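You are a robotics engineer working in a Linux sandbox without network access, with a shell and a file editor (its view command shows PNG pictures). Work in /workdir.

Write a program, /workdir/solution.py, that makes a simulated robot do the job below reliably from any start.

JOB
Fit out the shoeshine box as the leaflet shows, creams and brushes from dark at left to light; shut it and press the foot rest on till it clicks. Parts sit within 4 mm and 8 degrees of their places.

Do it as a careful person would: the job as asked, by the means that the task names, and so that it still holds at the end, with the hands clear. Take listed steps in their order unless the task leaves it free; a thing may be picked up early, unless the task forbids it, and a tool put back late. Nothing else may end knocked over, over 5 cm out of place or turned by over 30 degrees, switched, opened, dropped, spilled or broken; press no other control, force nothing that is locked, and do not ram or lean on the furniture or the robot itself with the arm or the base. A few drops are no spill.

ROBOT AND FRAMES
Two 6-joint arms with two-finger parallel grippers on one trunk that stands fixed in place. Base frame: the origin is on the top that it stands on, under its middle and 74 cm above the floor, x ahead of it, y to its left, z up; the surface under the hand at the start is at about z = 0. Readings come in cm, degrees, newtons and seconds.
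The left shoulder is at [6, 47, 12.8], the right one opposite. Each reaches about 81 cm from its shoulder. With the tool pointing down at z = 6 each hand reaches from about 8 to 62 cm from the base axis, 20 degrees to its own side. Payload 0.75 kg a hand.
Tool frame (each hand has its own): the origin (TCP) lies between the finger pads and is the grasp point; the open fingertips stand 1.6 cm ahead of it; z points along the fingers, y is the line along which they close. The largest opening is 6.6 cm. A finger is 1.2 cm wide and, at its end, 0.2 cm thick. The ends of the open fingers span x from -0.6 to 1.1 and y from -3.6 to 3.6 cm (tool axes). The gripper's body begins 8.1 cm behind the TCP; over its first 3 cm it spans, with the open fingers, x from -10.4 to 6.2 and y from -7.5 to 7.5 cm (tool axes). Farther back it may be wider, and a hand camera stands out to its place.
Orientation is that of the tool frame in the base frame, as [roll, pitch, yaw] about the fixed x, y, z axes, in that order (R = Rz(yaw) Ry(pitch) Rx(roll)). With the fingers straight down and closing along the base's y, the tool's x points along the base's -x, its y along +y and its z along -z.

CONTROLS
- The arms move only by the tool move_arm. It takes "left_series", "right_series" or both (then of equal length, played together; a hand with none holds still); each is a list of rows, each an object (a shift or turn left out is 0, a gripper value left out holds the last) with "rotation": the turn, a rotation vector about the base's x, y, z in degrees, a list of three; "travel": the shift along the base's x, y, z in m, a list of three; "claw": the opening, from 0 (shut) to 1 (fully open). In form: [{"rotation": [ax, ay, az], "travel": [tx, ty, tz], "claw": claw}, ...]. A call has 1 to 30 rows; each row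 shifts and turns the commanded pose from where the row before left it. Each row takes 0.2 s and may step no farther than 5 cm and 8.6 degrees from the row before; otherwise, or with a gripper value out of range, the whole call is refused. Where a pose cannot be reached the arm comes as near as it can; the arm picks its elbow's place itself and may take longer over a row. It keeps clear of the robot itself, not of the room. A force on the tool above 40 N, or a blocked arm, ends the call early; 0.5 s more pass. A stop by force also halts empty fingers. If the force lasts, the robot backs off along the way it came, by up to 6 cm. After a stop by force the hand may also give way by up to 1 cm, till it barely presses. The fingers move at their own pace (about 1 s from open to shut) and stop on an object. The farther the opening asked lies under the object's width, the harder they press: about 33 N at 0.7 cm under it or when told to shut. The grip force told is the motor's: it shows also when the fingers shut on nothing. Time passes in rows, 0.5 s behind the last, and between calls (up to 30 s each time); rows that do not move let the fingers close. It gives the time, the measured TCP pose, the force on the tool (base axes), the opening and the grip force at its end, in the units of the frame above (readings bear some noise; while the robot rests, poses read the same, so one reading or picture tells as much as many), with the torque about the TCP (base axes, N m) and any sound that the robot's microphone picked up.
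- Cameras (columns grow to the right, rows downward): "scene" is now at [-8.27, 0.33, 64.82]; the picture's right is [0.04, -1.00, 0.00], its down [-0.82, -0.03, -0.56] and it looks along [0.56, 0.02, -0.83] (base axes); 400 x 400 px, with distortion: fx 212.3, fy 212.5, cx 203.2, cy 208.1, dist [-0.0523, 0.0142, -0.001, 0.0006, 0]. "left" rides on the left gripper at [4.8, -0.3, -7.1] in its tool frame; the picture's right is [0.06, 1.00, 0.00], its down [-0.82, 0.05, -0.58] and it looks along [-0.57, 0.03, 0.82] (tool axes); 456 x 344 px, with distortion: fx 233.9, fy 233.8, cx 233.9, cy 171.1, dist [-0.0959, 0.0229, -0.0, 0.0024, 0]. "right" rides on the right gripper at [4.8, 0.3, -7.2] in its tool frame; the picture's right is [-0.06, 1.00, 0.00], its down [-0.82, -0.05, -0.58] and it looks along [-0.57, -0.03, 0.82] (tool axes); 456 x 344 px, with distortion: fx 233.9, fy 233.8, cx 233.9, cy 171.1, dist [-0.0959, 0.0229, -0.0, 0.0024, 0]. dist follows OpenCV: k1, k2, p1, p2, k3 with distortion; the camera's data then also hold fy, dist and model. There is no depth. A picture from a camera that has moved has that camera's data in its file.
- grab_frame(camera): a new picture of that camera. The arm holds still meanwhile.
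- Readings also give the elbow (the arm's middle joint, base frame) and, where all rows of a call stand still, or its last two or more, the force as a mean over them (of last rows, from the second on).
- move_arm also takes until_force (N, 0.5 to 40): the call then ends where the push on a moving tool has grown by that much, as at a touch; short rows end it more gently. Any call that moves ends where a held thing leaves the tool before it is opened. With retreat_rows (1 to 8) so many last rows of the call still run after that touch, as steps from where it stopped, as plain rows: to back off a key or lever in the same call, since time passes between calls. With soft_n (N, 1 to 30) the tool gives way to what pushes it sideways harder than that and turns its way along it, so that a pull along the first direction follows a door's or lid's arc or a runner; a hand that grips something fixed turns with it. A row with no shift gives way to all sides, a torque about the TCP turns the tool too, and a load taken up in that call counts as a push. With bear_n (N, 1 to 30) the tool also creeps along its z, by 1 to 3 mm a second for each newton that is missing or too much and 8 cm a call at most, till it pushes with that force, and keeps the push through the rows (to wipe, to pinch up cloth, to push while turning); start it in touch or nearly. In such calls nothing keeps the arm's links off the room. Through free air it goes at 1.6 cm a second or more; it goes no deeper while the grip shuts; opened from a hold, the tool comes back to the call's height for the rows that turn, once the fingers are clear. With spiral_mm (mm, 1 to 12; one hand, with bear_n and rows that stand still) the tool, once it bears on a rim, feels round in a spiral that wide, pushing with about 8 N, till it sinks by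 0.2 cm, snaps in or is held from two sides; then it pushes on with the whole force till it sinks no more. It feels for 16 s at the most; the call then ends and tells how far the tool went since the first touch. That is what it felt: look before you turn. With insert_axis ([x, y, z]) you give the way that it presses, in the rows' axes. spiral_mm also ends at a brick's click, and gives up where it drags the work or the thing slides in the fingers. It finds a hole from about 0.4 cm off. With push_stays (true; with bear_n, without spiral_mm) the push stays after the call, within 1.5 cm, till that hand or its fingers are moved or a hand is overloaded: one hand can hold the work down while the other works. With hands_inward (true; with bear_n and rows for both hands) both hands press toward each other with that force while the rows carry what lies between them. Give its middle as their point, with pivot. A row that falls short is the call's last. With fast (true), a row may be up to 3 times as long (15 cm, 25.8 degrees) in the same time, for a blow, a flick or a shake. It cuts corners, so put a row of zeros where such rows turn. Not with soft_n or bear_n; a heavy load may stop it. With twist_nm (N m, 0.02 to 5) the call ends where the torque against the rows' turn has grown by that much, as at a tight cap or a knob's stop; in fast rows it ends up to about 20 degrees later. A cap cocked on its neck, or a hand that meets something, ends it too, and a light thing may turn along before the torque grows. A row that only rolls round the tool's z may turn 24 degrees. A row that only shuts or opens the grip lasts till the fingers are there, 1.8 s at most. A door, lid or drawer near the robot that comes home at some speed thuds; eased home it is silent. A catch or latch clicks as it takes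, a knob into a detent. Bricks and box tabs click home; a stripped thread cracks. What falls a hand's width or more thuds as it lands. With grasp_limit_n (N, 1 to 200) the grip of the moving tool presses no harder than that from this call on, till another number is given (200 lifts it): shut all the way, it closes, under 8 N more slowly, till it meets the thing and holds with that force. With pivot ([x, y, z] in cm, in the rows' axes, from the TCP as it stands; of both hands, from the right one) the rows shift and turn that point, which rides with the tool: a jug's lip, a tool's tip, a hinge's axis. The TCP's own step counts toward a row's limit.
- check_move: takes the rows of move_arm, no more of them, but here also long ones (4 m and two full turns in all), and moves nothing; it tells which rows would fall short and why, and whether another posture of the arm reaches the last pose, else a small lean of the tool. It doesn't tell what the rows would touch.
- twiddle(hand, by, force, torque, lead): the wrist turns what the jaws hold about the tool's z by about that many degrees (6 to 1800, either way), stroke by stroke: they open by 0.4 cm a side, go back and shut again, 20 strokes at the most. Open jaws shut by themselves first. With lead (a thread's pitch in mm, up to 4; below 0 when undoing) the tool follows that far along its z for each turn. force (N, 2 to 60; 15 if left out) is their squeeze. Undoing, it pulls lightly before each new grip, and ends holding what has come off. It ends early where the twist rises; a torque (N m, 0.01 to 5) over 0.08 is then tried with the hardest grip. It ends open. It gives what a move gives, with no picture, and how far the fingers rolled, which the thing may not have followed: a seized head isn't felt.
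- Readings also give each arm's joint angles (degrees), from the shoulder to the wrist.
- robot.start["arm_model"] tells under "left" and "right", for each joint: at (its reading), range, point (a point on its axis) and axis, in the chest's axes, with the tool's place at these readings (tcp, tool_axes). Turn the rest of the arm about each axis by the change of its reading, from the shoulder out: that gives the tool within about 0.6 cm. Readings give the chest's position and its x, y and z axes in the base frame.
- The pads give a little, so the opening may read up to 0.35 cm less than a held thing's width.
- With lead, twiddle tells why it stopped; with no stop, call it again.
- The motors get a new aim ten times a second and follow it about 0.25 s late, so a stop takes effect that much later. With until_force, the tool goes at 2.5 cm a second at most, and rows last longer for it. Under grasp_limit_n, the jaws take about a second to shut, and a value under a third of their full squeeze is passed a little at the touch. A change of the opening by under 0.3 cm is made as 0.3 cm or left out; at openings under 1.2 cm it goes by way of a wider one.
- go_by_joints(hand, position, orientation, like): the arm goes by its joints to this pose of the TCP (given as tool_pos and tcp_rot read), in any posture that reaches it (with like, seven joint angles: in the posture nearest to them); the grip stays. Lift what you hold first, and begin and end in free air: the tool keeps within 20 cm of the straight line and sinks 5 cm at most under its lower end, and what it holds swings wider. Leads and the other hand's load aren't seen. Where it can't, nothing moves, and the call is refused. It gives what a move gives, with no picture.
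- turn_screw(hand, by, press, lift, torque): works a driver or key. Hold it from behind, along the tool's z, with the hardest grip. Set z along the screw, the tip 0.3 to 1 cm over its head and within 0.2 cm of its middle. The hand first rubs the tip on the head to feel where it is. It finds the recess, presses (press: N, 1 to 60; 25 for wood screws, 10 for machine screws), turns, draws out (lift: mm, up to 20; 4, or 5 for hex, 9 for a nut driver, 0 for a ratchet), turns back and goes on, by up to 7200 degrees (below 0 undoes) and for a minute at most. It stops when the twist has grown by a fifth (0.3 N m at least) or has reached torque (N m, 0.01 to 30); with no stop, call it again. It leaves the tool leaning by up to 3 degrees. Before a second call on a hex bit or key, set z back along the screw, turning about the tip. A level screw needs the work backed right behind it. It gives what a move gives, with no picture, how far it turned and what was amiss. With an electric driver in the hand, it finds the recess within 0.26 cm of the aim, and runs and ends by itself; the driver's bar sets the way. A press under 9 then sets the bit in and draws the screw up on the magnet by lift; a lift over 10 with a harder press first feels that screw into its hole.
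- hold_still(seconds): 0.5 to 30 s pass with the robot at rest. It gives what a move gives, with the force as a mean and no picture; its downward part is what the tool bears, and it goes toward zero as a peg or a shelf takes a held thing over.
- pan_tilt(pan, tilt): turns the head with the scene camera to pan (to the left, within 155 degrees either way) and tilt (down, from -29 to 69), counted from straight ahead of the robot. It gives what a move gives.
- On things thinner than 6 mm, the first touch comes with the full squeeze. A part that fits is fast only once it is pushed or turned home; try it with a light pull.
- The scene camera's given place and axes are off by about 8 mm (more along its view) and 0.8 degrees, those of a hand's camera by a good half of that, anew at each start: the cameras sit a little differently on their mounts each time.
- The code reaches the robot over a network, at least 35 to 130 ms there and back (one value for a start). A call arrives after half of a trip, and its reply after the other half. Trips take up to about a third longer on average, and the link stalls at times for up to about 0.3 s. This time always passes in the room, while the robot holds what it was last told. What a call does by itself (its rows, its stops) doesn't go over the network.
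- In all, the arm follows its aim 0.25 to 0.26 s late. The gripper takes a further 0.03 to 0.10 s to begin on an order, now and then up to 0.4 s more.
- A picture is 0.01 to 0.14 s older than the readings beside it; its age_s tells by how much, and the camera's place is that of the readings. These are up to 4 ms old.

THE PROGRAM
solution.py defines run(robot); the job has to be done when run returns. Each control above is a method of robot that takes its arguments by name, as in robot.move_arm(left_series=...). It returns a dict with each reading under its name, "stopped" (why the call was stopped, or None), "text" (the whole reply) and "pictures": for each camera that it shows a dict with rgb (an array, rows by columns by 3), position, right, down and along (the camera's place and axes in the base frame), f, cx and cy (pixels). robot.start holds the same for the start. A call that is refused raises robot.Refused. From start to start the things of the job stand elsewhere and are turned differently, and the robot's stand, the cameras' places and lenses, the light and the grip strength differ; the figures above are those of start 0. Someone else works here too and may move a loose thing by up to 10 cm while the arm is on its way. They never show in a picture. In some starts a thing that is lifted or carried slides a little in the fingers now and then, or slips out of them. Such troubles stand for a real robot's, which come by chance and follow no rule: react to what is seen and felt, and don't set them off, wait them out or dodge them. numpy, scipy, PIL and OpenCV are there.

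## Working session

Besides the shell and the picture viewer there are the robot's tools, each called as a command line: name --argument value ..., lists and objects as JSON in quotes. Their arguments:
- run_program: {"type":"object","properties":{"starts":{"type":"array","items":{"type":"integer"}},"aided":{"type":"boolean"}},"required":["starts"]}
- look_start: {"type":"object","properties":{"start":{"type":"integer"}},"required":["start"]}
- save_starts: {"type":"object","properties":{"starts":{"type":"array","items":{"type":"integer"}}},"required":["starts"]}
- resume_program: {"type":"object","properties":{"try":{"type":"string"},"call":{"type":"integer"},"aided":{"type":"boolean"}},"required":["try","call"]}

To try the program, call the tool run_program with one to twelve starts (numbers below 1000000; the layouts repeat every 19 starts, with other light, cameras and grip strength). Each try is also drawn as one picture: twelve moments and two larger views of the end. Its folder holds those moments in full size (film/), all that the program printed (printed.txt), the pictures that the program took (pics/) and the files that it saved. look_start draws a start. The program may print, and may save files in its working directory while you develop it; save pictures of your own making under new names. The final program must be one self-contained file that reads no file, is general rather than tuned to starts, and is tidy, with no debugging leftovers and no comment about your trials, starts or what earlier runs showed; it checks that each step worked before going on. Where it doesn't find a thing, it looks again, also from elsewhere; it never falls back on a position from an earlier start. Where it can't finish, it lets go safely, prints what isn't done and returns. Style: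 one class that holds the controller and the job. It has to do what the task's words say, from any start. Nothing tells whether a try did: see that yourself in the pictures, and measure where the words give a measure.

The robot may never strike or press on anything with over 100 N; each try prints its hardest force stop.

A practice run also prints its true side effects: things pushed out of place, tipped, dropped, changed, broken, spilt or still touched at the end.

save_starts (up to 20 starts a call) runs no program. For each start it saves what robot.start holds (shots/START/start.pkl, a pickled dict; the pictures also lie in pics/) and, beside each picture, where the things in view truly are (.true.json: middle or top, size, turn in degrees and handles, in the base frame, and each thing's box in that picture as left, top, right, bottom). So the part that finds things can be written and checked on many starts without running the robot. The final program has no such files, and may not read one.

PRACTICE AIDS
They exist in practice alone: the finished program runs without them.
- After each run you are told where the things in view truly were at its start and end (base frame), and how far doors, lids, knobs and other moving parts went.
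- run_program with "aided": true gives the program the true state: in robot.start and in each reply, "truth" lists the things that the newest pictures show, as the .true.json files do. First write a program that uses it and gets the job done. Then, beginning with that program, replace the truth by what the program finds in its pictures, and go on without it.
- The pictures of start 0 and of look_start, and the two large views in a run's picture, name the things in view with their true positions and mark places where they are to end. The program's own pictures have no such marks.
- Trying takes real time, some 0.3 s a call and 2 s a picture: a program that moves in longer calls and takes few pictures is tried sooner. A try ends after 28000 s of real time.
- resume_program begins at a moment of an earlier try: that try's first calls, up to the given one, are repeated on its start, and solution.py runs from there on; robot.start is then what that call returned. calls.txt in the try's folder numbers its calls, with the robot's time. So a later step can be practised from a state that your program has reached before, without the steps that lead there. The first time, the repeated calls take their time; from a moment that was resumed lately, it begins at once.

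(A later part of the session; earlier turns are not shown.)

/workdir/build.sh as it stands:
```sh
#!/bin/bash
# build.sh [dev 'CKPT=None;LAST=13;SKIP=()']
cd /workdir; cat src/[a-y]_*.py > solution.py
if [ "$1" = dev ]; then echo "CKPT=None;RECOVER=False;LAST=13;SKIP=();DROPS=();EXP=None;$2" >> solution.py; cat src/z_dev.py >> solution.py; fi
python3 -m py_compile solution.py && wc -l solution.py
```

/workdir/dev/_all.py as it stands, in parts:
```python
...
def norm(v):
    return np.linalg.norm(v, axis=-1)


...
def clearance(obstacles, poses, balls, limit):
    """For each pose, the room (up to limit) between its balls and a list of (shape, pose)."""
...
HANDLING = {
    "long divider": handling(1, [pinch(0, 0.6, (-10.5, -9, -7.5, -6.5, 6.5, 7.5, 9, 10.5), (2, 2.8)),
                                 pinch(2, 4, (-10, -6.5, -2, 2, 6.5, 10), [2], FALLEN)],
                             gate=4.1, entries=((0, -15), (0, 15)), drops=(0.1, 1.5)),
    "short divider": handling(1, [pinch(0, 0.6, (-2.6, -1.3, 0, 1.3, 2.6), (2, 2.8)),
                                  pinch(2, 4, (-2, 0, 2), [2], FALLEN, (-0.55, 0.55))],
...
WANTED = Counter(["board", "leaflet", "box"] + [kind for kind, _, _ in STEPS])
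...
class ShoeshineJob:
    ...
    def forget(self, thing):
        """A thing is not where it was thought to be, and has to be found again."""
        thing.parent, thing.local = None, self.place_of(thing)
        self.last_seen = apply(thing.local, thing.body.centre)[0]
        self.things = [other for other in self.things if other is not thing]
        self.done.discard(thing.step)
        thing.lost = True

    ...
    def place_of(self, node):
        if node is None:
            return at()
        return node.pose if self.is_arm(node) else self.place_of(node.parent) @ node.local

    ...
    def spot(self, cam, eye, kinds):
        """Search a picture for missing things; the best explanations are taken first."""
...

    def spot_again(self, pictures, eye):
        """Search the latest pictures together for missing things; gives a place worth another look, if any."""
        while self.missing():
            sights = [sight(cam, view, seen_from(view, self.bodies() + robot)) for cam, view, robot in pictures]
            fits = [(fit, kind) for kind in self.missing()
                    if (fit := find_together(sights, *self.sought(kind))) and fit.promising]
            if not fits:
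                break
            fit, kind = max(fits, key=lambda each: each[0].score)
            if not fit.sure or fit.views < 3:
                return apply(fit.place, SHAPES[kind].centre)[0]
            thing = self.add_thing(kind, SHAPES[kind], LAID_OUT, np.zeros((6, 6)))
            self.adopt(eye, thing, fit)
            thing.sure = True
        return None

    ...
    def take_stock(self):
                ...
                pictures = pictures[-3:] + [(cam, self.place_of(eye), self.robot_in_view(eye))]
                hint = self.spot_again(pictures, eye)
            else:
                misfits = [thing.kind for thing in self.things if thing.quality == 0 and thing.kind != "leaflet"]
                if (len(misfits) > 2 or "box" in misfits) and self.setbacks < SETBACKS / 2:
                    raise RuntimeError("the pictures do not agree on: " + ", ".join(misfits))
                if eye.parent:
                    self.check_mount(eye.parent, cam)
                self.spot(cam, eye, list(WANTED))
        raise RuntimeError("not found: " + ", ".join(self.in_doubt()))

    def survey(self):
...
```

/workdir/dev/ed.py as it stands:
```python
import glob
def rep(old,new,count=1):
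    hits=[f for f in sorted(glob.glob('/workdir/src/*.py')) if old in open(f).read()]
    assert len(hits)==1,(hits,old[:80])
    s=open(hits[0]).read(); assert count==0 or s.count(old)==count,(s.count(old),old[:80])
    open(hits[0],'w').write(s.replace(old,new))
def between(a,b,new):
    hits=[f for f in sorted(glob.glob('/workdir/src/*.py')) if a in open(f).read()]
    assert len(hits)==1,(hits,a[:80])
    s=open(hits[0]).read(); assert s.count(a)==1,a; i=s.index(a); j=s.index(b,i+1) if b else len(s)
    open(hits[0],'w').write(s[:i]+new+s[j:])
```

```bash
cd /workdir && cat src/d_find.py
```

```text
# ---------------------------------------------------------- finding things

# The rounds of a search: the stride as a share of the body's size, the samples on it, the poses kept.
ROUNDS = ((0.16, 60, 40), (0.09, 100, 24), (0.05, 150, 12), (0.025, 250, 6), (0, 400, 1))


def grid(low, high, step):
    return np.stack(np.meshgrid(*(np.arange(a, b, step) for a, b in zip(low, high))), -1).reshape(-1, 2)


def misfit(cam, pixels, colour):
    """How the colours at some pixels differ from the expected ones, and the usual spread of that."""
    column, row = np.round(pixels).astype(int).T
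    error = np.log(cam.image[row, column]) @ OPPONENT - COLOURS[colour, :3]
    error[:, 1] -= COLOURS[colour, 6] * error[:, 0]
    return error - cam.tint, COLOURS[colour, 3:6]


def likelihood(cam, pixels, colour):
    """Log density of the colours at some pixels, with a floor for whatever is not modelled."""
    error, usual = misfit(cam, pixels, colour)
    return np.log(np.exp(-0.5 * ((error / usual) ** 2).sum(-1)) / usual.prod(-1) + 12)


def seen_from(view, items):
    return [(body, T) for (body, _), T in zip(items, inv(view) @ np.array([T for _, T in items]))]


def balance(cam, items):
    """Estimate the picture's exposure and colour cast from the things that are known."""
    pixels = grid((4, 4), cam.size - 4, 8)
    colour = cast(items, rays(cam, pixels))[1]
    known = (colour != UNKNOWN) & (colour != ROBOT)
    for slack in (3, 2, 1.5, 1):
        error, usual = misfit(cam, pixels[known], colour[known])
        weight = np.exp(-0.5 * ((error / usual / slack) ** 2).sum(1))[:, None] / usual ** 2
        prior = 30 / np.array([0.25, 0.07, 0.02]) ** 2
        cam.tint = cam.tint + ((weight * error).sum(0) - prior * cam.tint) / (weight.sum(0) + prior)


def evidence(cam, body, T, others):
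    """Compare the picture with and without a body.

    Gives the mean gain in log likelihood, the number of pixels, and the share of it that shows."""
    points = apply(T, body.corners)
    pixels = np.clip(project(cam, points), 0, cam.size - 1)
    low, high = pixels.min(0), pixels.max(0)
    step = max(1, round(np.sqrt(np.prod(high - low) / 1200)))
    pixels = grid(np.ceil(low), high, step)
    directions = rays(cam, pixels)
    depth, colour, _ = cast([(body, T)], directions)
    pixels, directions, depth, colour = (v[colour != UNKNOWN] for v in (pixels, directions, depth, colour))
    behind, other, _ = cast(others, directions)
    shows = depth < behind + 0.05
    gain = likelihood(cam, pixels[shows], colour[shows]) - likelihood(cam, pixels[shows], other[shows])
    inside = in_picture(cam, apply(T, body.samples[::3, 0]), 0).mean()
    return SimpleNamespace(gain=gain.sum() / (len(gain) + 1), pixels=len(gain) * step ** 2,
                           share=inside * len(gain) / (len(shows) + 1))


def sight(cam, view, others):
    """A picture taken from a pose, with what is known to be in it, in the camera's frame.

    For every second pixel it tells how much better each colour explains it than the known things do."""
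    balance(cam, others)
    pixels = grid((0, 0), cam.size, 2)
    directions = rays(cam, pixels)
    depth, colour, _ = cast(others, directions)
    gains = np.array([likelihood(cam, pixels, each) for each in range(ROBOT)]) - likelihood(cam, pixels, colour)
    return SimpleNamespace(cam=cam, view=view, others=others, directions=directions, depth=depth,
                           gains=gains * (colour != ROBOT))


def skin(body, random, count=500):
    """Evenly spread points on a body's surface, with their normals and colours."""
    triangles, normals = (np.vstack([getattr(s, key) for s in body.solids]) for key in ("triangles", "normals"))
    colours = np.concatenate([[s.colour] * len(s.normals) for s in body.solids])
    areas = norm(np.cross(triangles[:, 1] - triangles[:, 0], triangles[:, 2] - triangles[:, 0]))
    k = random.choice(len(areas), count, p=areas / areas.sum())
    points = np.einsum("nk,nkj->nj", random.dirichlet((1, 1, 1), count), triangles[k])
    bare = np.min([distance(s, points + 0.05 * normals[k]) for s in body.solids], 0) > 0
    return SimpleNamespace(points=points[bare], normals=normals[k][bare], colours=colours[k][bare])


def colour_scores(seen, surface, poses, count):
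    """How much of a picture a body would explain at each of many poses."""
    poses = inv(seen.view) @ poses
    points = apply(poses, surface.points[:count])
    ranges = norm(points)
    facing = -(surface.normals[:count] @ np.swapaxes(poses[:, :3, :3], 1, 2) * points).sum(-1) / ranges
    cells = np.round(project(seen.cam, points) / 2).astype(int)
    size = (seen.cam.size + 1) // 2
    inside = ((cells >= 0) & (cells < size)).all(-1) & (points[..., 2] > 2)
    cells = (cells[..., 1] * size[0] + cells[..., 0]) * inside
    shows = inside & (ranges < seen.depth[cells] + 0.8) & (facing > 0)
    return (seen.gains[surface.colours[:count], cells] * shows * facing / ranges ** 2).mean(1)


def guesses(seen, surface, attitudes_of, ground, random):
    """Random poses that put a body where the picture has its colours; it lies on z = 0, as if on the ground."""
    eye, directions = seen.view[:3, 3], seen.directions @ seen.view[:3, :3].T
    floors = ground(eye + seen.depth[:, None] * directions, 6)
    weights = np.maximum(seen.gains - 1, 0)[surface.colours[:30]].mean(0) * np.isfinite(floors) + 1e-12
    seeds = random.choice(len(weights), 5000, p=weights / weights.sum())
    poses = pose(turn(2, random.uniform(0, 360, len(seeds)))) @ random.choice(attitudes_of, len(seeds))
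    anchors = apply(poses, random.choice(surface.points, (len(seeds), 1)))[:, 0]
    reach = (anchors[:, 2] + np.maximum(floors[seeds], 0) - eye[2]) / np.minimum(directions[seeds, 2], -0.05)
    return shifted(poses, (eye + reach[:, None] * directions[seeds] - anchors) * (1, 1, 0))


def candidates(sights, body, rests, ground, count, free=False):
    """The likeliest poses of a body in some attitudes on the ground; if free, it may lean in any way."""
    random, size = np.random.default_rng(0), norm(body.half)
    surface = skin(body, random)
    poses = np.vstack([guesses(seen, surface, rests, ground, random) for seen in sights])
    for stride, samples, kept in np.repeat(ROUNDS, [1 + 2 * free] * 4 + [1], 0):
        centres = apply(poses, body.centre[None])[:, 0]
        floors = ground(centres, 0)
        laid = shifted(poses, np.maximum(floors, 0)[:, None] * Z)
        costs = -sum(colour_scores(seen, surface, laid, int(samples)) for seen in sights)
        marks = np.c_[centres, 0.3 * np.abs(poses[:, :3, :3] @ body.half)]
        best = spaced(marks, np.where(np.isfinite(floors) & (costs < 0), costs, np.inf), max(kept, count), 0.3 * size)
        if not stride or not len(best):
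            return laid[best[:count]]
        steps = random.normal(size=(30, len(best), 6)) * stride * (np.arange(30) > 0)[:, None, None]
        poses = displaced(body, poses[best], steps * (size, size, size * free, 80 * free, 80 * free, 80))


@lru_cache(maxsize=None)
def rests_of(kind):
    """The poses in which a part can lie on the plane z = 0; half of them are upright."""
    body = SHAPES[kind]
    planes = np.unique(np.round(ConvexHull(body.corners).equations, 3) + 0.0, axis=0)
    gaps = planes[:, :3] @ body.centre + planes[:, 3]
    feet = body.centre - gaps[:, None] * planes[:, :3]
    outside = (feet @ planes[:, :3].T + planes[:, 3] + 0.01 > 0).sum(1) > 1
    rests = [pose(Rotation.align_vectors(-Z, plane[:3])[0].as_matrix(), -plane[3] * Z) for plane in planes[~outside]]
    return np.array(rests + [at()] * len(rests))


def displaced(body, T, steps):
    """The poses of a body after shifts and turns about its middle, given in the base's axes."""
    centre = apply(T, body.centre[None])[..., 0, :]
    turns = Rotation.from_rotvec(steps[..., 3:].reshape(-1, 3), degrees=True).as_matrix()
    turned = pose(turns.reshape(*steps.shape[:-1], 3, 3)) @ shifted(T, -centre)
    return shifted(turned, centre + steps[..., :3]).reshape(-1, 4, 4)


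def turned_round(body, T):
    return displaced(body, T, np.array([0, 0, 0, 0, 0, 180]))[0]


def apart(body, first, second):
    """How far two poses of a body differ, leaving aside turns in which it looks the same."""
    return norm(apply(first, body.corners)[:, None] - apply(second, body.corners)).min(1).max()


def flips_of(body):
    """No turn, and the half turns about a body's own axes."""
    return at(*body.centre) @ pose([np.eye(3), *(turn(axis, 180) for axis in range(3))]) @ at(*-body.centre)


def flip_toward(body, T, former, whims=np.zeros(4)):
    """Of the flips that leave a body looking the same, the one that brings its pose nearest to a former one."""
    flips = flips_of(body)
    nearness = np.trace((inv(former) @ T @ flips)[:, :3, :3], axis1=1, axis2=2) + whims
    return flips[np.where([apart(body, flip, at()) < 0.3 for flip in flips], nearness, -np.inf).argmax()]


def polish(seen, body, T):
    """Slide a body to where its outline covers most of what is unexplained."""
    W, size = inv(seen.view), norm(body.half)
    cells = rays_near(seen.directions, apply(W @ T, body.centre)[0], 1.3 * size)
    cells = np.random.default_rng(0).permutation(cells)[:5000]

    def covered(place):
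        depth, colour, _ = cast([(body, W @ place)], seen.directions[cells])
        return seen.gains[colour, cells] @ ((colour != UNKNOWN) & (depth < seen.depth[cells] + 0.5))

    best, stride, ways = covered(T), 0.1, np.diag([size, size, 0, 0, 0, 60])[[0, 1, 5]]
    for _ in range(20):
        trials = displaced(body, T, np.r_[ways, -ways] * stride)
        scores = [covered(trial) for trial in trials]
        if max(scores) > best:
            best, T = max(scores), trials[np.argmax(scores)]
        elif stride < 0.03:
            break
        else:
            stride /= 2
    return T


def spaced(marks, costs, count, gap):
    """The indices of some cheap choices whose marks lie apart."""
    costs, chosen = costs.copy(), []
    while len(chosen) < count and np.isfinite(costs.min()):
        chosen.append(costs.argmin())
        costs[norm(marks - marks[chosen[-1]]) < gap] = np.inf
    return np.array(chosen, int)


def lying(body, T, doubt):
    """The covariance of a body's pose from its doubt along and about the base's axes."""
    return spread(doubt, inv(T) @ at(*apply(T, body.centre)[0]))


def judge(seen, body, rest, doubt=None):
    """Fit a body near a pose in the base frame, and rate the fit by its edges and its colours."""
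    slack = 0.3 + 0.03 * norm(body.half)
    covariance = lying(body, rest, doubt or (slack, slack, 0.3, 1.2, 1.2, 4))
    fit = align(seen.cam, body, inv(seen.view) @ rest, covariance, seen.others)
    if fit:
        fit.rest, fit.place, fit.seen = rest, seen.view @ fit.pose, evidence(seen.cam, body, fit.pose, seen.others)
        fit.score = fit.quality ** 2 * np.clip(fit.seen.gain + 0.5, 0, 4) * np.sqrt(fit.seen.pixels)
    return fit


def find(seen, body, rests, ground):
    """The best fit of a body that rests somewhere in a picture, tried both ways round."""
    fits, size = [], norm(body.half)
    for rank, T in enumerate(candidates([seen], body, rests, ground, 3)):
        for rest in (T, turned_round(body, T)):
            fits.append(judge(seen, body, polish(seen, body, rest) if size > 20 or not rank else rest))
    return max(filter(None, fits), key=lambda fit: fit.score, default=None)


def judge_together(sights, body, T, ground, free):
    """Fit a body near a pose to several pictures, and rate it by all of them and by how well it lies."""
    slack = max(0.4, 0.07 * norm(body.half))
    doubt = np.array((slack, slack, slack, 5, 5, 5) if free else (slack, slack, 0.02, 0.2, 0.2, 5))
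    blur = (0.08, 0.08, 0.08, 0.5, 0.5, 0.5)
    for share in (1, 0.5):
        covariance = lying(body, T, share * doubt)
        for seen in sights:
            fit = align(seen.cam, body, inv(seen.view) @ T, covariance + lying(body, T, blur), seen.others)
            if fit and fit.quality > 0.25:
                step, covariance = learnt(covariance, np.eye(6), fit.root, fit.u, fit.information)
                T = T @ motion(step)
    fits = [fit for seen in sights if (fit := judge(seen, body, T, blur)) and fit.seen.pixels > 40]
    good = [fit.score for fit in fits if fit.quality > 0.38 and fit.seen.gain > 0.3 and fit.seen.share > 0.3]
    corners = apply(T, body.corners)
    sunk = (ground(corners, 0) - corners[:, 2]).max()
    prior = 0.5 if sunk > 0.3 else 0.85 if free else 1.1 if T[2, 2] > 0.99 else 1
    return SimpleNamespace(rest=T, place=T, score=prior * sum(fit.score for fit in fits), views=len(fits),
                           promising=sum(good) > 15, sure=len(good) > 1 and sum(good) > 30 and sunk < 1.2)


def find_together(sights, body, rests, ground):
    """The best fit to several pictures of a body that may have fallen in any way."""
    random, fits = np.random.default_rng(0), []
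    searches = [(False, rests, 4)]
    for leaning, drop, count in ((8, 0.5, 2), (180, 3, 4))[:2 * (len(rests) > 1)]:
        leans = Rotation.from_rotvec(random.normal(0, leaning, (300, 3)), degrees=True).as_matrix()
        leans = leans @ random.choice(rests, 300)[:, :3, :3]
        heights = np.linspace(0, drop, 300) - (leans[:, 2] @ body.corners.T).min(1)
        searches.append((True, pose(leans, np.outer(heights, Z)), count))
    for free, starts, count in searches:
        for T in candidates(sights, body, starts, ground, count, free):
            twins = [T, turned_round(body, T), *(T @ flips_of(body)[1:] if len(rests) > 1 else ())]
            fits += [judge_together(sights, body, twin, ground, free) for k, twin in enumerate(twins)
                     if all(apart(body, twin, other) > 0.3 for other in twins[:k])]
    return max(fits, key=lambda fit: fit.score, default=None)


def convincing(fit, kind, strictness=1.0):
    least = 0.33 if kind == "leaflet" else 0.3 + 0.1 * strictness
    return (bool(fit) and fit.quality > least and fit.seen.gain > 0.3 and fit.seen.share > 0.55
            and fit.score > 20 * strictness)
```

```bash
cd /workdir && python3 - <<'E'
exec(open('dev/ed.py').read())
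rep('''    def spot_again(self, pictures, eye):''','''    def weed_out(self):
        """A part whose middle seems to lie in a larger part is only a piece of that one."""
        parts = sorted((thing for thing in self.things if thing.kind in HANDLING), key=lambda t: -norm(t.body.half))
        bodies = [(thing.body, self.place_of(thing)) for thing in parts]
        for k, thing in enumerate(parts):
            if clearance(bodies[:k], self.place_of(thing), np.r_[thing.body.centre, 0][None], 1) < 0.6:
                self.forget(thing)

    def spot_again(self, pictures, eye):''')
rep('''                self.spot(cam, eye, list(WANTED))
''','''                self.spot(cam, eye, list(WANTED))
                self.weed_out()
''')
E
./build.sh dev 'LAST=-1'
```

```text
2536 solution.py
```

run_program --starts '[142,12,85,123,124,125,126,127,128,129,130,131]' --aided true

```text
start 142: the program ran to its end; ended at 69 s after 26 calls; force stops 0; side effects: none; picture: runs/056_start142/film.png
truly, at the start (base frame, cm): long divider middle [63.0, -1.0, 2.9], turned 90.0 degrees; short divider middle [39.0, 21.0, 2.9], turned 90.0 degrees; short divider middle [39.0, 26.0, 2.9], turned 90.0 degrees; short divider middle [39.0, 31.0, 2.9], turned 90.0 degrees; black shoe cream middle [49.0, 30.5, 3.5], turned 90.0 degrees; brown shoe cream middle [49.0, 38.5, 3.5], turned 90.0 degrees; white shoe cream middle [49.0, 22.5, 3.5], turned 90.0 degrees; black shine brush middle [63.2, 37.5, 2.6], turned 90.0 degrees; cream shine brush middle [56.0, 37.5, 2.6], turned 90.0 degrees; round dauber middle [56.5, 21.0, 5.5], turned 90.0 degrees; round dauber middle [56.5, 27.0, 5.5], turned 90.0 degrees; shoe horn middle [39.0, 39.0, 6.2], turned 90.0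 degrees; shoeshine lid middle [50.5, -29.8, 3.7], turned 180.0 degrees; foot rest middle [63.3, 23.1, 2.3], turned 90.0 degrees; shoeshine box leaflet middle [16.7, 3.8, 13.3], turned 87.0 degrees; shoeshine box middle [47.0, -0.2, 4.6], turned 90.0 degrees
truly, at the end (base frame, cm): long divider middle [63.0, -1.0, 2.9], turned 90.0 degrees; short divider middle [39.0, 21.0, 2.9], turned 90.0 degrees; short divider middle [39.0, 26.0, 2.9], turned 90.0 degrees; short divider middle [39.0, 31.0, 2.9], turned 90.0 degrees; black shoe cream middle [49.0, 30.5, 3.5], turned 90.0 degrees; brown shoe cream middle [49.0, 38.5, 3.5], turned 90.0 degrees; white shoe cream middle [49.0, 22.5, 3.5], turned 90.0 degrees; black shine brush middle [63.2, 37.5, 2.6], turned 90.0 degrees; cream shine brush middle [56.0, 37.5, 2.6], turned 90.0 degrees; round dauber middle [56.5, 21.0, 5.5], turned 90.0 degrees; round dauber middle [56.5, 27.0, 5.5], turned 90.0 degrees; shoe horn middle [39.0, 39.0, 6.2], turned 90.0 degrees; shoeshine lid middle [50.5, -29.8, 3.7], turned 180.0 degrees; foot rest middle [63.3, 23.1, 2.3], turned 90.0 degrees; shoeshine box leaflet middle [16.7, 3.8, 13.3], turned 87.0 degrees; shoeshine box middle [47.0, -0.2, 4.6], turned 90.0 degrees

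start 12: the program ran to its end; ended at 75 s after 27 calls; force stops 0; side effects: none; picture: runs/056_start12/film.png
truly, at the start (base frame, cm): long divider middle [63.0, -1.0, 2.9], turned 90.0 degrees; short divider middle [39.0, 21.0, 2.9], turned 90.0 degrees; short divider middle [39.0, 26.0, 2.9], turned 90.0 degrees; short divider middle [39.0, 31.0, 2.9], turned 90.0 degrees; black shoe cream middle [49.0, 30.5, 3.5], turned 90.0 degrees; brown shoe cream middle [49.0, 38.5, 3.5], turned 90.0 degrees; white shoe cream middle [49.0, 22.5, 3.5], turned 90.0 degrees; black shine brush middle [63.2, 37.5, 2.6], turned 90.0 degrees; cream shine brush middle [56.0, 37.5, 2.6], turned 90.0 degrees; round dauber middle [56.5, 21.0, 5.5], turned 90.0 degrees; round dauber middle [56.5, 27.0, 5.5], turned 90.0 degrees; shoe horn middle [39.0, 39.0, 6.2], turned 90.0 degrees; shoeshine lid middle [50.5, -29.8, 3.7], turned 180.0 degrees; foot rest middle [63.3, 23.1, 2.3], turned 90.0 degrees; shoeshine box leaflet middle [19.5, 10.4, 13.3], turned 93.0 degrees; shoeshine box middle [47.0, -0.2, 4.6], turned 90.0 degrees
truly, at the end (base frame, cm): long divider middle [63.0, -1.0, 2.9], turned 90.0 degrees; short divider middle [39.0, 21.0, 2.9], turned 90.0 degrees; short divider middle [39.0, 26.0, 2.9], turned 90.0 degrees; short divider middle [39.0, 31.0, 2.9], turned 90.0 degrees; black shoe cream middle [49.0, 30.5, 3.5], turned 90.0 degrees; brown shoe cream middle [49.0, 38.5, 3.5], turned 90.0 degrees; white shoe cream middle [49.0, 22.5, 3.5], turned 90.0 degrees; black shine brush middle [63.2, 37.5, 2.6], turned 90.0 degrees; cream shine brush middle [56.0, 37.5, 2.6], turned 90.0 degrees; round dauber middle [56.5, 21.0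, 5.5], turned 90.0 degrees; round dauber middle [56.5, 27.0, 5.5], turned 90.0 degrees; shoe horn middle [39.0, 39.0, 6.2], turned 90.0 degrees; shoeshine lid middle [50.5, -29.8, 3.7], turned 180.0 degrees; foot rest middle [63.3, 23.1, 2.3], turned 90.0 degrees; yellow t-shirt middle [32.6, -56.4, 3.2], its own corners (two of the hem, then the upper outer ends) [[41.4, -55.6, 0.2], [34.1, -56.9, 0.1], [28.1, -46.6, 0.1], [38.5, -64.0, 0.1]], the middle of its top edge [23.9, -54.1, 0.2], 22% lying open

start 85: the program ran to its end; ended at 87 s after 30 calls; force stops 0; side effects: none; picture: runs/056_start85/film.png
truly, at the start (base frame, cm): long divider middle [63.0, -1.0, 2.9], turned 90.0 degrees; short divider middle [39.0, 21.0, 2.9], turned 90.0 degrees; short divider middle [39.0, 26.0, 2.9], turned 90.0 degrees; short divider middle [39.0, 31.0, 2.9], turned 90.0 degrees; black shoe cream middle [49.0, 30.5, 3.5], turned 90.0 degrees; brown shoe cream middle [49.0, 38.5, 3.5], turned 90.0 degrees; white shoe cream middle [49.0, 22.5, 3.5], turned 90.0 degrees; black shine brush middle [63.2, 37.5, 2.6], turned 90.0 degrees; cream shine brush middle [56.0, 37.5, 2.6], turned 90.0 degrees; round dauber middle [56.5, 21.0, 5.5], turned 90.0 degrees; round dauber middle [56.5, 27.0, 5.5], turned 90.0 degrees; shoe horn middle [39.0, 39.0, 6.2], turned 90.0 degrees; shoeshine lid middle [50.5, -29.8, 3.7], turned 180.0 degrees; foot rest middle [63.3, 23.1, 2.3], turned 90.0 degrees; shoeshine box leaflet middle [16.7, 3.8, 13.3], turned 87.0 degrees; shoeshine box middle [47.0, -0.2, 4.6], turned 90.0 degrees
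truly, at the end (base frame, cm): long divider middle [63.0, -1.0, 2.9], turned 90.0 degrees; short divider middle [39.0, 21.0, 2.9], turned 90.0 degrees; short divider middle [39.0, 26.0, 2.9], turned 90.0 degrees; short divider middle [39.0, 31.0, 2.9], turned 90.0 degrees; black shoe cream middle [49.0, 30.5, 3.5], turned 90.0 degrees; brown shoe cream middle [49.0, 38.5, 3.5], turned 90.0 degrees; white shoe cream middle [49.0, 22.5, 3.5], turned 90.0 degrees; black shine brush middle [63.2, 37.5, 2.6], turned 90.0 degrees; cream shine brush middle [56.0, 37.5, 2.6], turned 90.0 degrees; round dauber middle [56.5, 21.0, 5.5], turned 90.0 degrees; round dauber middle [56.5, 27.0, 5.5], turned 90.0 degrees; shoe horn middle [39.0, 39.0, 6.2], turned 90.0 degrees; shoeshine lid middle [50.5, -29.8, 3.7], turned 180.0 degrees; foot rest middle [63.3, 23.1, 2.3], turned 90.0 degrees; yellow t-shirt middle [32.6, -56.4, 3.2], its own corners (two of the hem, then the upper outer ends) [[41.4, -55.6, 0.2], [34.1, -56.9, 0.1], [28.1, -46.6, 0.1], [38.5, -64.0, 0.1]], the middle of its top edge [23.9, -54.1, 0.2], 22% lying open

start 123: the program ran to its end; ended at 68 s after 26 calls; force stops 0; side effects: none; picture: runs/056_start123/film.png
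truly, at the start (base frame, cm): long divider middle [63.0, -1.0, 2.9], turned 90.0 degrees; short divider middle [39.0, 21.0, 2.9], turned 90.0 degrees; short divider middle [39.0, 26.0, 2.9], turned 90.0 degrees; short divider middle [39.0, 31.0, 2.9], turned 90.0 degrees; black shoe cream middle [49.0, 30.5, 3.5], turned 90.0 degrees; brown shoe cream middle [49.0, 38.5, 3.5], turned 90.0 degrees; white shoe cream middle [49.0, 22.5, 3.5], turned 90.0 degrees; black shine brush middle [63.2, 37.5, 2.6], turned 90.0 degrees; cream shine brush middle [56.0, 37.5, 2.6], turned 90.0 degrees; round dauber middle [56.5, 21.0, 5.5], turned 90.0 degrees; round dauber middle [56.5, 27.0, 5.5], turned 90.0 degrees; shoe horn middle [39.0, 39.0, 6.2], turned 90.0 degrees; shoeshine lid middle [50.5, -29.8, 3.7], turned 180.0 degrees; foot rest middle [63.3, 23.1, 2.3], turned 90.0 degrees; shoeshine box leaflet middle [16.7, 3.8, 13.3], turned 87.0 degrees; shoeshine box middle [47.0, -0.2, 4.6], turned 90.0 degrees
truly, at the end (base frame, cm): long divider middle [63.0, -1.0, 2.9], turned 90.0 degrees; short divider middle [39.0, 21.0, 2.9], turned 90.0 degrees; short divider middle [39.0, 26.0, 2.9], turned 90.0 degrees; short divider middle [39.0, 31.0, 2.9], turned 90.0 degrees; black shoe cream middle [49.0, 30.5, 3.5], turned 90.0 degrees; brown shoe cream middle [49.0, 38.5, 3.5], turned 90.0 degrees; white shoe cream middle [49.0, 22.5, 3.5], turned 90.0 degrees; black shine brush middle [63.2, 37.5, 2.6], turned 90.0 degrees; cream shine brush middle [56.0, 37.5, 2.6], turned 90.0 degrees; round dauber middle [56.5, 21.0, 5.5], turned 90.0 degrees; round dauber middle [56.5, 27.0, 5.5], turned 90.0 degrees; shoe horn middle [39.0, 39.0, 6.2], turned 90.0 degrees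; shoeshine lid middle [50.5, -29.8, 3.7], turned 180.0 degrees; foot rest middle [63.3, 23.1, 2.3], turned 90.0 degrees; blue work board middle [50.5, 4.0, 1.6], turned 90.0 degrees; shoeshine box middle [47.0, -0.2, 4.6], turned 90.0 degrees

start 124: the program ran to its end; ended at 85 s after 33 calls; force stops 0; side effects: none; picture: runs/056_start124/film.png
truly, at the start (base frame, cm): long divider middle [63.0, -1.0, 2.9], turned 90.0 degrees; short divider middle [39.0, 21.0, 2.9], turned 90.0 degrees; short divider middle [39.0, 26.0, 2.9], turned 90.0 degrees; short divider middle [39.0, 31.0, 2.9], turned 90.0 degrees; black shoe cream middle [49.0, 30.5, 3.5], turned 90.0 degrees; brown shoe cream middle [49.0, 38.5, 3.5], turned 90.0 degrees; white shoe cream middle [49.0, 22.5, 3.5], turned 90.0 degrees; black shine brush middle [63.2, 37.5, 2.6], turned 90.0 degrees; cream shine brush middle [56.0, 37.5, 2.6], turned 90.0 degrees; round dauber middle [56.5, 21.0, 5.5], turned 90.0 degrees; round dauber middle [56.5, 27.0, 5.5], turned 90.0 degrees; shoe horn middle [39.0, 39.0, 6.2], turned 90.0 degrees; shoeshine lid middle [50.5, -29.8, 3.7], turned 180.0 degrees; foot rest middle [63.3, 23.1, 2.3], turned 90.0 degrees; shoeshine box leaflet middle [18.6, 2.8, 13.3], turned 88.0 degrees; shoeshine box middle [47.0, -0.2, 4.6], turned 90.0 degrees
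truly, at the end (base frame, cm): long divider middle [63.0, -1.0, 2.9], turned 90.0 degrees; short divider middle [39.0, 21.0, 2.9], turned 90.0 degrees; short divider middle [39.0, 26.0, 2.9], turned 90.0 degrees; short divider middle [39.0, 31.0, 2.9], turned 90.0 degrees; black shoe cream middle [49.0, 30.5, 3.5], turned 90.0 degrees; brown shoe cream middle [49.0, 38.5, 3.5], turned 90.0 degrees; white shoe cream middle [49.0, 22.5, 3.5], turned 90.0 degrees; black shine brush middle [63.2, 37.5, 2.6], turned 90.0 degrees; cream shine brush middle [56.0, 37.5, 2.6], turned 90.0 degrees; round dauber middle [56.5, 21.0, 5.5], turned 90.0 degrees; round dauber middle [56.5, 27.0, 5.5], turned 90.0 degrees; shoe horn middle [39.0, 39.0, 6.2], turned 90.0 degrees; shoeshine lid middle [50.5, -29.8, 3.7], turned 180.0 degrees; foot rest middle [63.3, 23.1, 2.3], turned 90.0 degrees; shoeshine box middle [47.0, -0.2, 4.6], turned 90.0 degrees; blue work board middle [50.5, 4.0, 1.6], turned 90.0 degrees

start 125: the program ran to its end; ended at 60 s after 24 calls; force stops 0; side effects: none; picture: runs/056_start125/film.png
truly, at the start (base frame, cm): long divider middle [63.0, -1.0, 2.9], turned 90.0 degrees; short divider middle [39.0, 21.0, 2.9], turned 90.0 degrees; short divider middle [39.0, 26.0, 2.9], turned 90.0 degrees; short divider middle [39.0, 31.0, 2.9], turned 90.0 degrees; black shoe cream middle [49.0, 30.5, 3.5], turned 90.0 degrees; brown shoe cream middle [49.0, 38.5, 3.5], turned 90.0 degrees; white shoe cream middle [49.0, 22.5, 3.5], turned 90.0 degrees; black shine brush middle [63.2, 37.5, 2.6], turned 90.0 degrees; cream shine brush middle [56.0, 37.5, 2.6], turned 90.0 degrees; round dauber middle [56.5, 21.0, 5.5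], turned 90.0 degrees; round dauber middle [56.5, 27.0, 5.5], turned 90.0 degrees; shoe horn middle [39.0, 39.0, 6.2], turned 90.0 degrees; shoeshine lid middle [50.5, -29.8, 3.7], turned 180.0 degrees; foot rest middle [63.3, 23.1, 2.3], turned 90.0 degrees; shoeshine box leaflet middle [21.3, 5.2, 13.3], turned 87.0 degrees; shoeshine box middle [47.0, -0.2, 4.6], turned 90.0 degrees
truly, at the end (base frame, cm): long divider middle [63.0, -1.0, 2.9], turned 90.0 degrees; short divider middle [39.0, 21.0, 2.9], turned 90.0 degrees; short divider middle [39.0, 26.0, 2.9], turned 90.0 degrees; short divider middle [39.0, 31.0, 2.9], turned 90.0 degrees; black shoe cream middle [49.0, 30.5, 3.5], turned 90.0 degrees; brown shoe cream middle [49.0, 38.5, 3.5], turned 90.0 degrees; white shoe cream middle [49.0, 22.5, 3.5], turned 90.0 degrees; black shine brush middle [63.2, 37.5, 2.6], turned 90.0 degrees; cream shine brush middle [56.0, 37.5, 2.6], turned 90.0 degrees; round dauber middle [56.5, 21.0, 5.5], turned 90.0 degrees; round dauber middle [56.5, 27.0, 5.5], turned 90.0 degrees; shoe horn middle [39.0, 39.0, 6.2], turned 90.0 degrees; shoeshine lid middle [50.5, -29.8, 3.7], turned 180.0 degrees; foot rest middle [63.3, 23.1, 2.3], turned 90.0 degrees; shoeshine box leaflet middle [21.3, 5.2, 13.3], turned 87.0 degrees; yellow t-shirt middle [32.6, -56.4, 3.2], its own corners (two of the hem, then the upper outer ends) [[41.4, -55.6, 0.2], [34.1, -56.9, 0.1], [28.1, -46.6, 0.1], [38.5, -64.0, 0.1]], the middle of its top edge [23.9, -54.1, 0.2], 22% lying open

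start 126: the program ran to its end; ended at 75 s after 28 calls; force stops 0; side effects: none; picture: runs/056_start126/film.png
truly, at the start (base frame, cm): long divider middle [63.0, -1.0, 2.9], turned 90.0 degrees; short divider middle [39.0, 21.0, 2.9], turned 90.0 degrees; short divider middle [39.0, 26.0, 2.9], turned 90.0 degrees; short divider middle [39.0, 31.0, 2.9], turned 90.0 degrees; black shoe cream middle [49.0, 30.5, 3.5], turned 90.0 degrees; brown shoe cream middle [49.0, 38.5, 3.5], turned 90.0 degrees; white shoe cream middle [49.0, 22.5, 3.5], turned 90.0 degrees; black shine brush middle [63.2, 37.5, 2.6], turned 90.0 degrees; cream shine brush middle [56.0, 37.5, 2.6], turned 90.0 degrees; round dauber middle [56.5, 21.0, 5.5], turned 90.0 degrees; round dauber middle [56.5, 27.0, 5.5], turned 90.0 degrees; shoe horn middle [39.0, 39.0, 6.2], turned 90.0 degrees; shoeshine lid middle [50.5, -29.8, 3.7], turned 180.0 degrees; foot rest middle [63.3, 23.1, 2.3], turned 90.0 degrees; shoeshine box middle [47.0, -0.2, 4.6], turned 90.0 degrees; shoeshine box leaflet middle [19.5, 10.4, 13.3], turned 93.0 degrees
truly, at the end (base frame, cm): long divider middle [63.0, -1.0, 2.9], turned 90.0 degrees; short divider middle [39.0, 21.0, 2.9], turned 90.0 degrees; short divider middle [39.0, 26.0, 2.9], turned 90.0 degrees; short divider middle [39.0, 31.0, 2.9], turned 90.0 degrees; black shoe cream middle [49.0, 30.5, 3.5], turned 90.0 degrees; brown shoe cream middle [49.0, 38.5, 3.5], turned 90.0 degrees; white shoe cream middle [49.0, 22.5, 3.5], turned 90.0 degrees; black shine brush middle [63.2, 37.5, 2.6], turned 90.0 degrees; cream shine brush middle [56.0, 37.5, 2.6], turned 90.0 degrees; round dauber middle [56.5, 21.0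, 5.5], turned 90.0 degrees; round dauber middle [56.5, 27.0, 5.5], turned 90.0 degrees; shoe horn middle [39.0, 39.0, 6.2], turned 90.0 degrees; shoeshine lid middle [50.5, -29.8, 3.7], turned 180.0 degrees; foot rest middle [63.3, 23.1, 2.3], turned 90.0 degrees; shoeshine box leaflet middle [19.5, 10.4, 13.3], turned 93.0 degrees; shoeshine box middle [47.0, -0.2, 4.6], turned 90.0 degrees

start 127: the program ran to its end; ended at 93 s after 36 calls; force stops 0; side effects: none; picture: runs/056_start127/film.png
truly, at the start (base frame, cm): long divider middle [63.0, -1.0, 2.9], turned 90.0 degrees; short divider middle [39.0, 21.0, 2.9], turned 90.0 degrees; short divider middle [39.0, 26.0, 2.9], turned 90.0 degrees; short divider middle [39.0, 31.0, 2.9], turned 90.0 degrees; black shoe cream middle [49.0, 30.5, 3.5], turned 90.0 degrees; brown shoe cream middle [49.0, 38.5, 3.5], turned 90.0 degrees; white shoe cream middle [49.0, 22.5, 3.5], turned 90.0 degrees; black shine brush middle [63.2, 37.5, 2.6], turned 90.0 degrees; cream shine brush middle [56.0, 37.5, 2.6], turned 90.0 degrees; round dauber middle [56.5, 21.0, 5.5], turned 90.0 degrees; round dauber middle [56.5, 27.0, 5.5], turned 90.0 degrees; shoe horn middle [39.0, 39.0, 6.2], turned 90.0 degrees; shoeshine lid middle [50.5, -29.8, 3.7], turned 180.0 degrees; foot rest middle [63.3, 23.1, 2.3], turned 90.0 degrees; shoeshine box leaflet middle [18.8, 13.2, 13.3], turned 86.0 degrees; shoeshine box middle [47.0, -0.2, 4.6], turned 90.0 degrees
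truly, at the end (base frame, cm): long divider middle [63.0, -1.0, 2.9], turned 90.0 degrees; short divider middle [39.0, 21.0, 2.9], turned 90.0 degrees; short divider middle [39.0, 26.0, 2.9], turned 90.0 degrees; short divider middle [39.0, 31.0, 2.9], turned 90.0 degrees; black shoe cream middle [49.0, 30.5, 3.5], turned 90.0 degrees; brown shoe cream middle [49.0, 38.5, 3.5], turned 90.0 degrees; white shoe cream middle [49.0, 22.5, 3.5], turned 90.0 degrees; black shine brush middle [63.2, 37.5, 2.6], turned 90.0 degrees; cream shine brush middle [56.0, 37.5, 2.6], turned 90.0 degrees; round dauber middle [56.5, 21.0, 5.5], turned 90.0 degrees; round dauber middle [56.5, 27.0, 5.5], turned 90.0 degrees; shoe horn middle [39.0, 39.0, 6.2], turned 90.0 degrees; shoeshine lid middle [50.5, -29.8, 3.7], turned 180.0 degrees; foot rest middle [63.3, 23.1, 2.3], turned 90.0 degrees; shoeshine box leaflet middle [18.8, 13.2, 13.3], turned 86.0 degrees; yellow t-shirt middle [32.6, -56.4, 3.2], its own corners (two of the hem, then the upper outer ends) [[41.4, -55.6, 0.2], [34.1, -56.9, 0.1], [28.1, -46.6, 0.1], [38.5, -64.0, 0.1]], the middle of its top edge [23.9, -54.1, 0.2], 22% lying open

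start 128: the program ran to its end; ended at 79 s after 27 calls; force stops 0; side effects: none; picture: runs/056_start128/film.png
truly, at the start (base frame, cm): long divider middle [63.0, -1.0, 2.9], turned 90.0 degrees; short divider middle [39.0, 21.0, 2.9], turned 90.0 degrees; short divider middle [39.0, 26.0, 2.9], turned 90.0 degrees; short divider middle [39.0, 31.0, 2.9], turned 90.0 degrees; black shoe cream middle [49.0, 30.5, 3.5], turned 90.0 degrees; brown shoe cream middle [49.0, 38.5, 3.5], turned 90.0 degrees; white shoe cream middle [49.0, 22.5, 3.5], turned 90.0 degrees; black shine brush middle [63.2, 37.5, 2.6], turned 90.0 degrees; cream shine brush middle [56.0, 37.5, 2.6], turned 90.0 degrees; round dauber middle [56.5, 21.0, 5.5], turned 90.0 degrees; round dauber middle [56.5, 27.0, 5.5], turned 90.0 degrees; shoe horn middle [39.0, 39.0, 6.2], turned 90.0 degrees; shoeshine lid middle [50.5, -29.8, 3.7], turned 180.0 degrees; foot rest middle [63.3, 23.1, 2.3], turned 90.0 degrees; shoeshine box leaflet middle [20.3, 1.9, 13.3], turned 86.0 degrees; shoeshine box middle [47.0, -0.2, 4.6], turned 90.0 degrees
truly, at the end (base frame, cm): long divider middle [63.0, -1.0, 2.9], turned 90.0 degrees; short divider middle [39.0, 21.0, 2.9], turned 90.0 degrees; short divider middle [39.0, 26.0, 2.9], turned 90.0 degrees; short divider middle [39.0, 31.0, 2.9], turned 90.0 degrees; black shoe cream middle [49.0, 30.5, 3.5], turned 90.0 degrees; brown shoe cream middle [49.0, 38.5, 3.5], turned 90.0 degrees; white shoe cream middle [49.0, 22.5, 3.5], turned 90.0 degrees; black shine brush middle [63.2, 37.5, 2.6], turned 90.0 degrees; cream shine brush middle [56.0, 37.5, 2.6], turned 90.0 degrees; round dauber middle [56.5, 21.0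, 5.5], turned 90.0 degrees; round dauber middle [56.5, 27.0, 5.5], turned 90.0 degrees; shoe horn middle [39.0, 39.0, 6.2], turned 90.0 degrees; shoeshine lid middle [50.5, -29.8, 3.7], turned 180.0 degrees; foot rest middle [63.3, 23.1, 2.3], turned 90.0 degrees; yellow t-shirt middle [32.6, -56.4, 3.2], its own corners (two of the hem, then the upper outer ends) [[41.4, -55.6, 0.2], [34.1, -56.9, 0.1], [28.1, -46.6, 0.1], [38.5, -64.0, 0.1]], the middle of its top edge [23.9, -54.1, 0.2], 22% lying open

start 129: the program ran to its end; ended at 60 s after 25 calls; force stops 0; side effects: none; picture: runs/056_start129/film.png
truly, at the start (base frame, cm): long divider middle [63.0, -1.0, 2.9], turned 90.0 degrees; short divider middle [39.0, 21.0, 2.9], turned 90.0 degrees; short divider middle [39.0, 26.0, 2.9], turned 90.0 degrees; short divider middle [39.0, 31.0, 2.9], turned 90.0 degrees; black shoe cream middle [49.0, 30.5, 3.5], turned 90.0 degrees; brown shoe cream middle [49.0, 38.5, 3.5], turned 90.0 degrees; white shoe cream middle [49.0, 22.5, 3.5], turned 90.0 degrees; black shine brush middle [63.2, 37.5, 2.6], turned 90.0 degrees; cream shine brush middle [56.0, 37.5, 2.6], turned 90.0 degrees; round dauber middle [56.5, 21.0, 5.5], turned 90.0 degrees; round dauber middle [56.5, 27.0, 5.5], turned 90.0 degrees; shoe horn middle [39.0, 39.0, 6.2], turned 90.0 degrees; shoeshine lid middle [50.5, -29.8, 3.7], turned 180.0 degrees; foot rest middle [63.3, 23.1, 2.3], turned 90.0 degrees; shoeshine box leaflet middle [21.6, -6.9, 13.3], turned 93.0 degrees; shoeshine box middle [47.0, -0.2, 4.6], turned 90.0 degrees
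truly, at the end (base frame, cm): long divider middle [63.0, -1.0, 2.9], turned 90.0 degrees; short divider middle [39.0, 21.0, 2.9], turned 90.0 degrees; short divider middle [39.0, 26.0, 2.9], turned 90.0 degrees; short divider middle [39.0, 31.0, 2.9], turned 90.0 degrees; black shoe cream middle [49.0, 30.5, 3.5], turned 90.0 degrees; brown shoe cream middle [49.0, 38.5, 3.5], turned 90.0 degrees; white shoe cream middle [49.0, 22.5, 3.5], turned 90.0 degrees; black shine brush middle [63.2, 37.5, 2.6], turned 90.0 degrees; cream shine brush middle [56.0, 37.5, 2.6], turned 90.0 degrees; round dauber middle [56.5, 21.0, 5.5], turned 90.0 degrees; round dauber middle [56.5, 27.0, 5.5], turned 90.0 degrees; shoe horn middle [39.0, 39.0, 6.2], turned 90.0 degrees; shoeshine lid middle [50.5, -29.8, 3.7], turned 180.0 degrees; foot rest middle [63.3, 23.1, 2.3], turned 90.0 degrees; shoeshine box leaflet middle [21.6, -6.9, 13.3], turned 93.0 degrees; shoeshine box middle [47.0, -0.2, 4.6], turned 90.0 degrees

start 130: the program ran to its end; ended at 68 s after 26 calls; force stops 0; side effects: none; picture: runs/056_start130/film.png
truly, at the start (base frame, cm): long divider middle [63.0, -1.0, 2.9], turned 90.0 degrees; short divider middle [39.0, 21.0, 2.9], turned 90.0 degrees; short divider middle [39.0, 26.0, 2.9], turned 90.0 degrees; short divider middle [39.0, 31.0, 2.9], turned 90.0 degrees; black shoe cream middle [49.0, 30.5, 3.5], turned 90.0 degrees; brown shoe cream middle [49.0, 38.5, 3.5], turned 90.0 degrees; white shoe cream middle [49.0, 22.5, 3.5], turned 90.0 degrees; black shine brush middle [63.2, 37.5, 2.6], turned 90.0 degrees; cream shine brush middle [56.0, 37.5, 2.6], turned 90.0 degrees; round dauber middle [56.5, 21.0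, 5.5], turned 90.0 degrees; round dauber middle [56.5, 27.0, 5.5], turned 90.0 degrees; shoe horn middle [39.0, 39.0, 6.2], turned 90.0 degrees; shoeshine lid middle [50.5, -29.8, 3.7], turned 180.0 degrees; foot rest middle [63.3, 23.1, 2.3], turned 90.0 degrees; shoeshine box leaflet middle [20.3, 1.3, 13.3], turned 86.0 degrees; shoeshine box middle [47.0, -0.2, 4.6], turned 90.0 degrees
truly, at the end (base frame, cm): long divider middle [63.0, -1.0, 2.9], turned 90.0 degrees; short divider middle [39.0, 21.0, 2.9], turned 90.0 degrees; short divider middle [39.0, 26.0, 2.9], turned 90.0 degrees; short divider middle [39.0, 31.0, 2.9], turned 90.0 degrees; black shoe cream middle [49.0, 30.5, 3.5], turned 90.0 degrees; brown shoe cream middle [49.0, 38.5, 3.5], turned 90.0 degrees; white shoe cream middle [49.0, 22.5, 3.5], turned 90.0 degrees; black shine brush middle [63.2, 37.5, 2.6], turned 90.0 degrees; cream shine brush middle [56.0, 37.5, 2.6], turned 90.0 degrees; round dauber middle [56.5, 21.0, 5.5], turned 90.0 degrees; round dauber middle [56.5, 27.0, 5.5], turned 90.0 degrees; shoe horn middle [39.0, 39.0, 6.2], turned 90.0 degrees; shoeshine lid middle [50.5, -29.8, 3.7], turned 180.0 degrees; foot rest middle [63.3, 23.1, 2.3], turned 90.0 degrees; shoeshine box leaflet middle [20.3, 1.3, 13.3], turned 86.0 degrees; shoeshine box middle [47.0, -0.2, 4.6], turned 90.0 degrees

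start 131: the program ran to its end; ended at 66 s after 24 calls; force stops 0; side effects: none; picture: runs/056_start131/film.png
truly, at the start (base frame, cm): long divider middle [63.0, -1.0, 2.9], turned 90.0 degrees; short divider middle [39.0, 21.0, 2.9], turned 90.0 degrees; short divider middle [39.0, 26.0, 2.9], turned 90.0 degrees; short divider middle [39.0, 31.0, 2.9], turned 90.0 degrees; black shoe cream middle [49.0, 30.5, 3.5], turned 90.0 degrees; brown shoe cream middle [49.0, 38.5, 3.5], turned 90.0 degrees; white shoe cream middle [49.0, 22.5, 3.5], turned 90.0 degrees; black shine brush middle [63.2, 37.5, 2.6], turned 90.0 degrees; cream shine brush middle [56.0, 37.5, 2.6], turned 90.0 degrees; round dauber middle [56.5, 21.0, 5.5], turned 90.0 degrees; round dauber middle [56.5, 27.0, 5.5], turned 90.0 degrees; shoe horn middle [39.0, 39.0, 6.2], turned 90.0 degrees; shoeshine lid middle [50.5, -29.8, 3.7], turned 180.0 degrees; foot rest middle [63.3, 23.1, 2.3], turned 90.0 degrees; shoeshine box leaflet middle [19.0, -3.5, 13.3], turned 89.0 degrees; shoeshine box middle [47.0, -0.2, 4.6], turned 90.0 degrees
truly, at the end (base frame, cm): long divider middle [63.0, -1.0, 2.9], turned 90.0 degrees; short divider middle [39.0, 21.0, 2.9], turned 90.0 degrees; short divider middle [39.0, 26.0, 2.9], turned 90.0 degrees; short divider middle [39.0, 31.0, 2.9], turned 90.0 degrees; black shoe cream middle [49.0, 30.5, 3.5], turned 90.0 degrees; brown shoe cream middle [49.0, 38.5, 3.5], turned 90.0 degrees; white shoe cream middle [49.0, 22.5, 3.5], turned 90.0 degrees; black shine brush middle [63.2, 37.5, 2.6], turned 90.0 degrees; cream shine brush middle [56.0, 37.5, 2.6], turned 90.0 degrees; round dauber middle [56.5, 21.0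, 5.5], turned 90.0 degrees; round dauber middle [56.5, 27.0, 5.5], turned 90.0 degrees; shoe horn middle [39.0, 39.0, 6.2], turned 90.0 degrees; shoeshine lid middle [50.5, -29.8, 3.7], turned 180.0 degrees; foot rest middle [63.3, 23.1, 2.3], turned 90.0 degrees; shoeshine box leaflet middle [19.0, -3.5, 13.3], turned 89.0 degrees; shoeshine box middle [47.0, -0.2, 4.6], turned 90.0 degrees
```

```bash
cd /workdir && cp dev/clean_v4.py solution.py; for d in runs/056_start*; do echo $d $(grep "found short" $d/dev.txt | sed 's/ found short divider//; s/votes.*//' | tr -s ' ') '|' $(grep -E "forget|Setback" $d/dev.txt | cut -c1-60 | tr -s ' ' | tr '\n' ';'); done
```

```text
runs/056_start12 [39.1 20.6 89.3] [39.2 25.6 89.5] [39.2 30.6 89.5] | forget 18 cream brush [67.5 -7.6 0.9 -0. -0. -1.8];
runs/056_start123 [38.9 21.6 90.5] [38.8 31.7 90.6] [38.8 26.7 90.5] |
runs/056_start124 [39.5 31.4 90.8] [39.6 26.4 92. ] [39.6 21.4 90.7] | forget 23 long divider [63.9 -0.4 0.9 0. -0. 0.3];
runs/056_start125 [39.6 26. 89.5] [39.6 21. 89.7] [39.7 31. 89.7] |
runs/056_start126 [39.1 25.7 89.9] [39.1 30.8 89.6] [39. 20.8 89.4] |
runs/056_start127 [39.1 25.6 89.3] [39.1 20.6 89.5] [39.2 30.6 89.4] |
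runs/056_start128 [38.7 25.9 90.2] [38.7 30.9 90.2] [38.7 20.9 90.2] |
runs/056_start129 [39.4 21.1 90.1] [39.5 26.1 90. ] [39.5 31.1 89.7] |
runs/056_start130 [39. 26.4 90.2] [39.1 21.4 90.4] [39. 31.4 90.2] |
runs/056_start131 [39.6 26.2 90. ] [39.6 31.2 89.8] [39.6 21.2 90. ] |
runs/056_start142 [38.9 26.5 91.7] [39. 21.5 89.9] [38.9 31.6 89.9] |
runs/056_start85 [39. 26.7 90.5] [39. 21.6 90.3] [38.9 31.7 90.4] | forget 20 cream brush [47.5 14.6 0.9 0. 0. 90.2];
```

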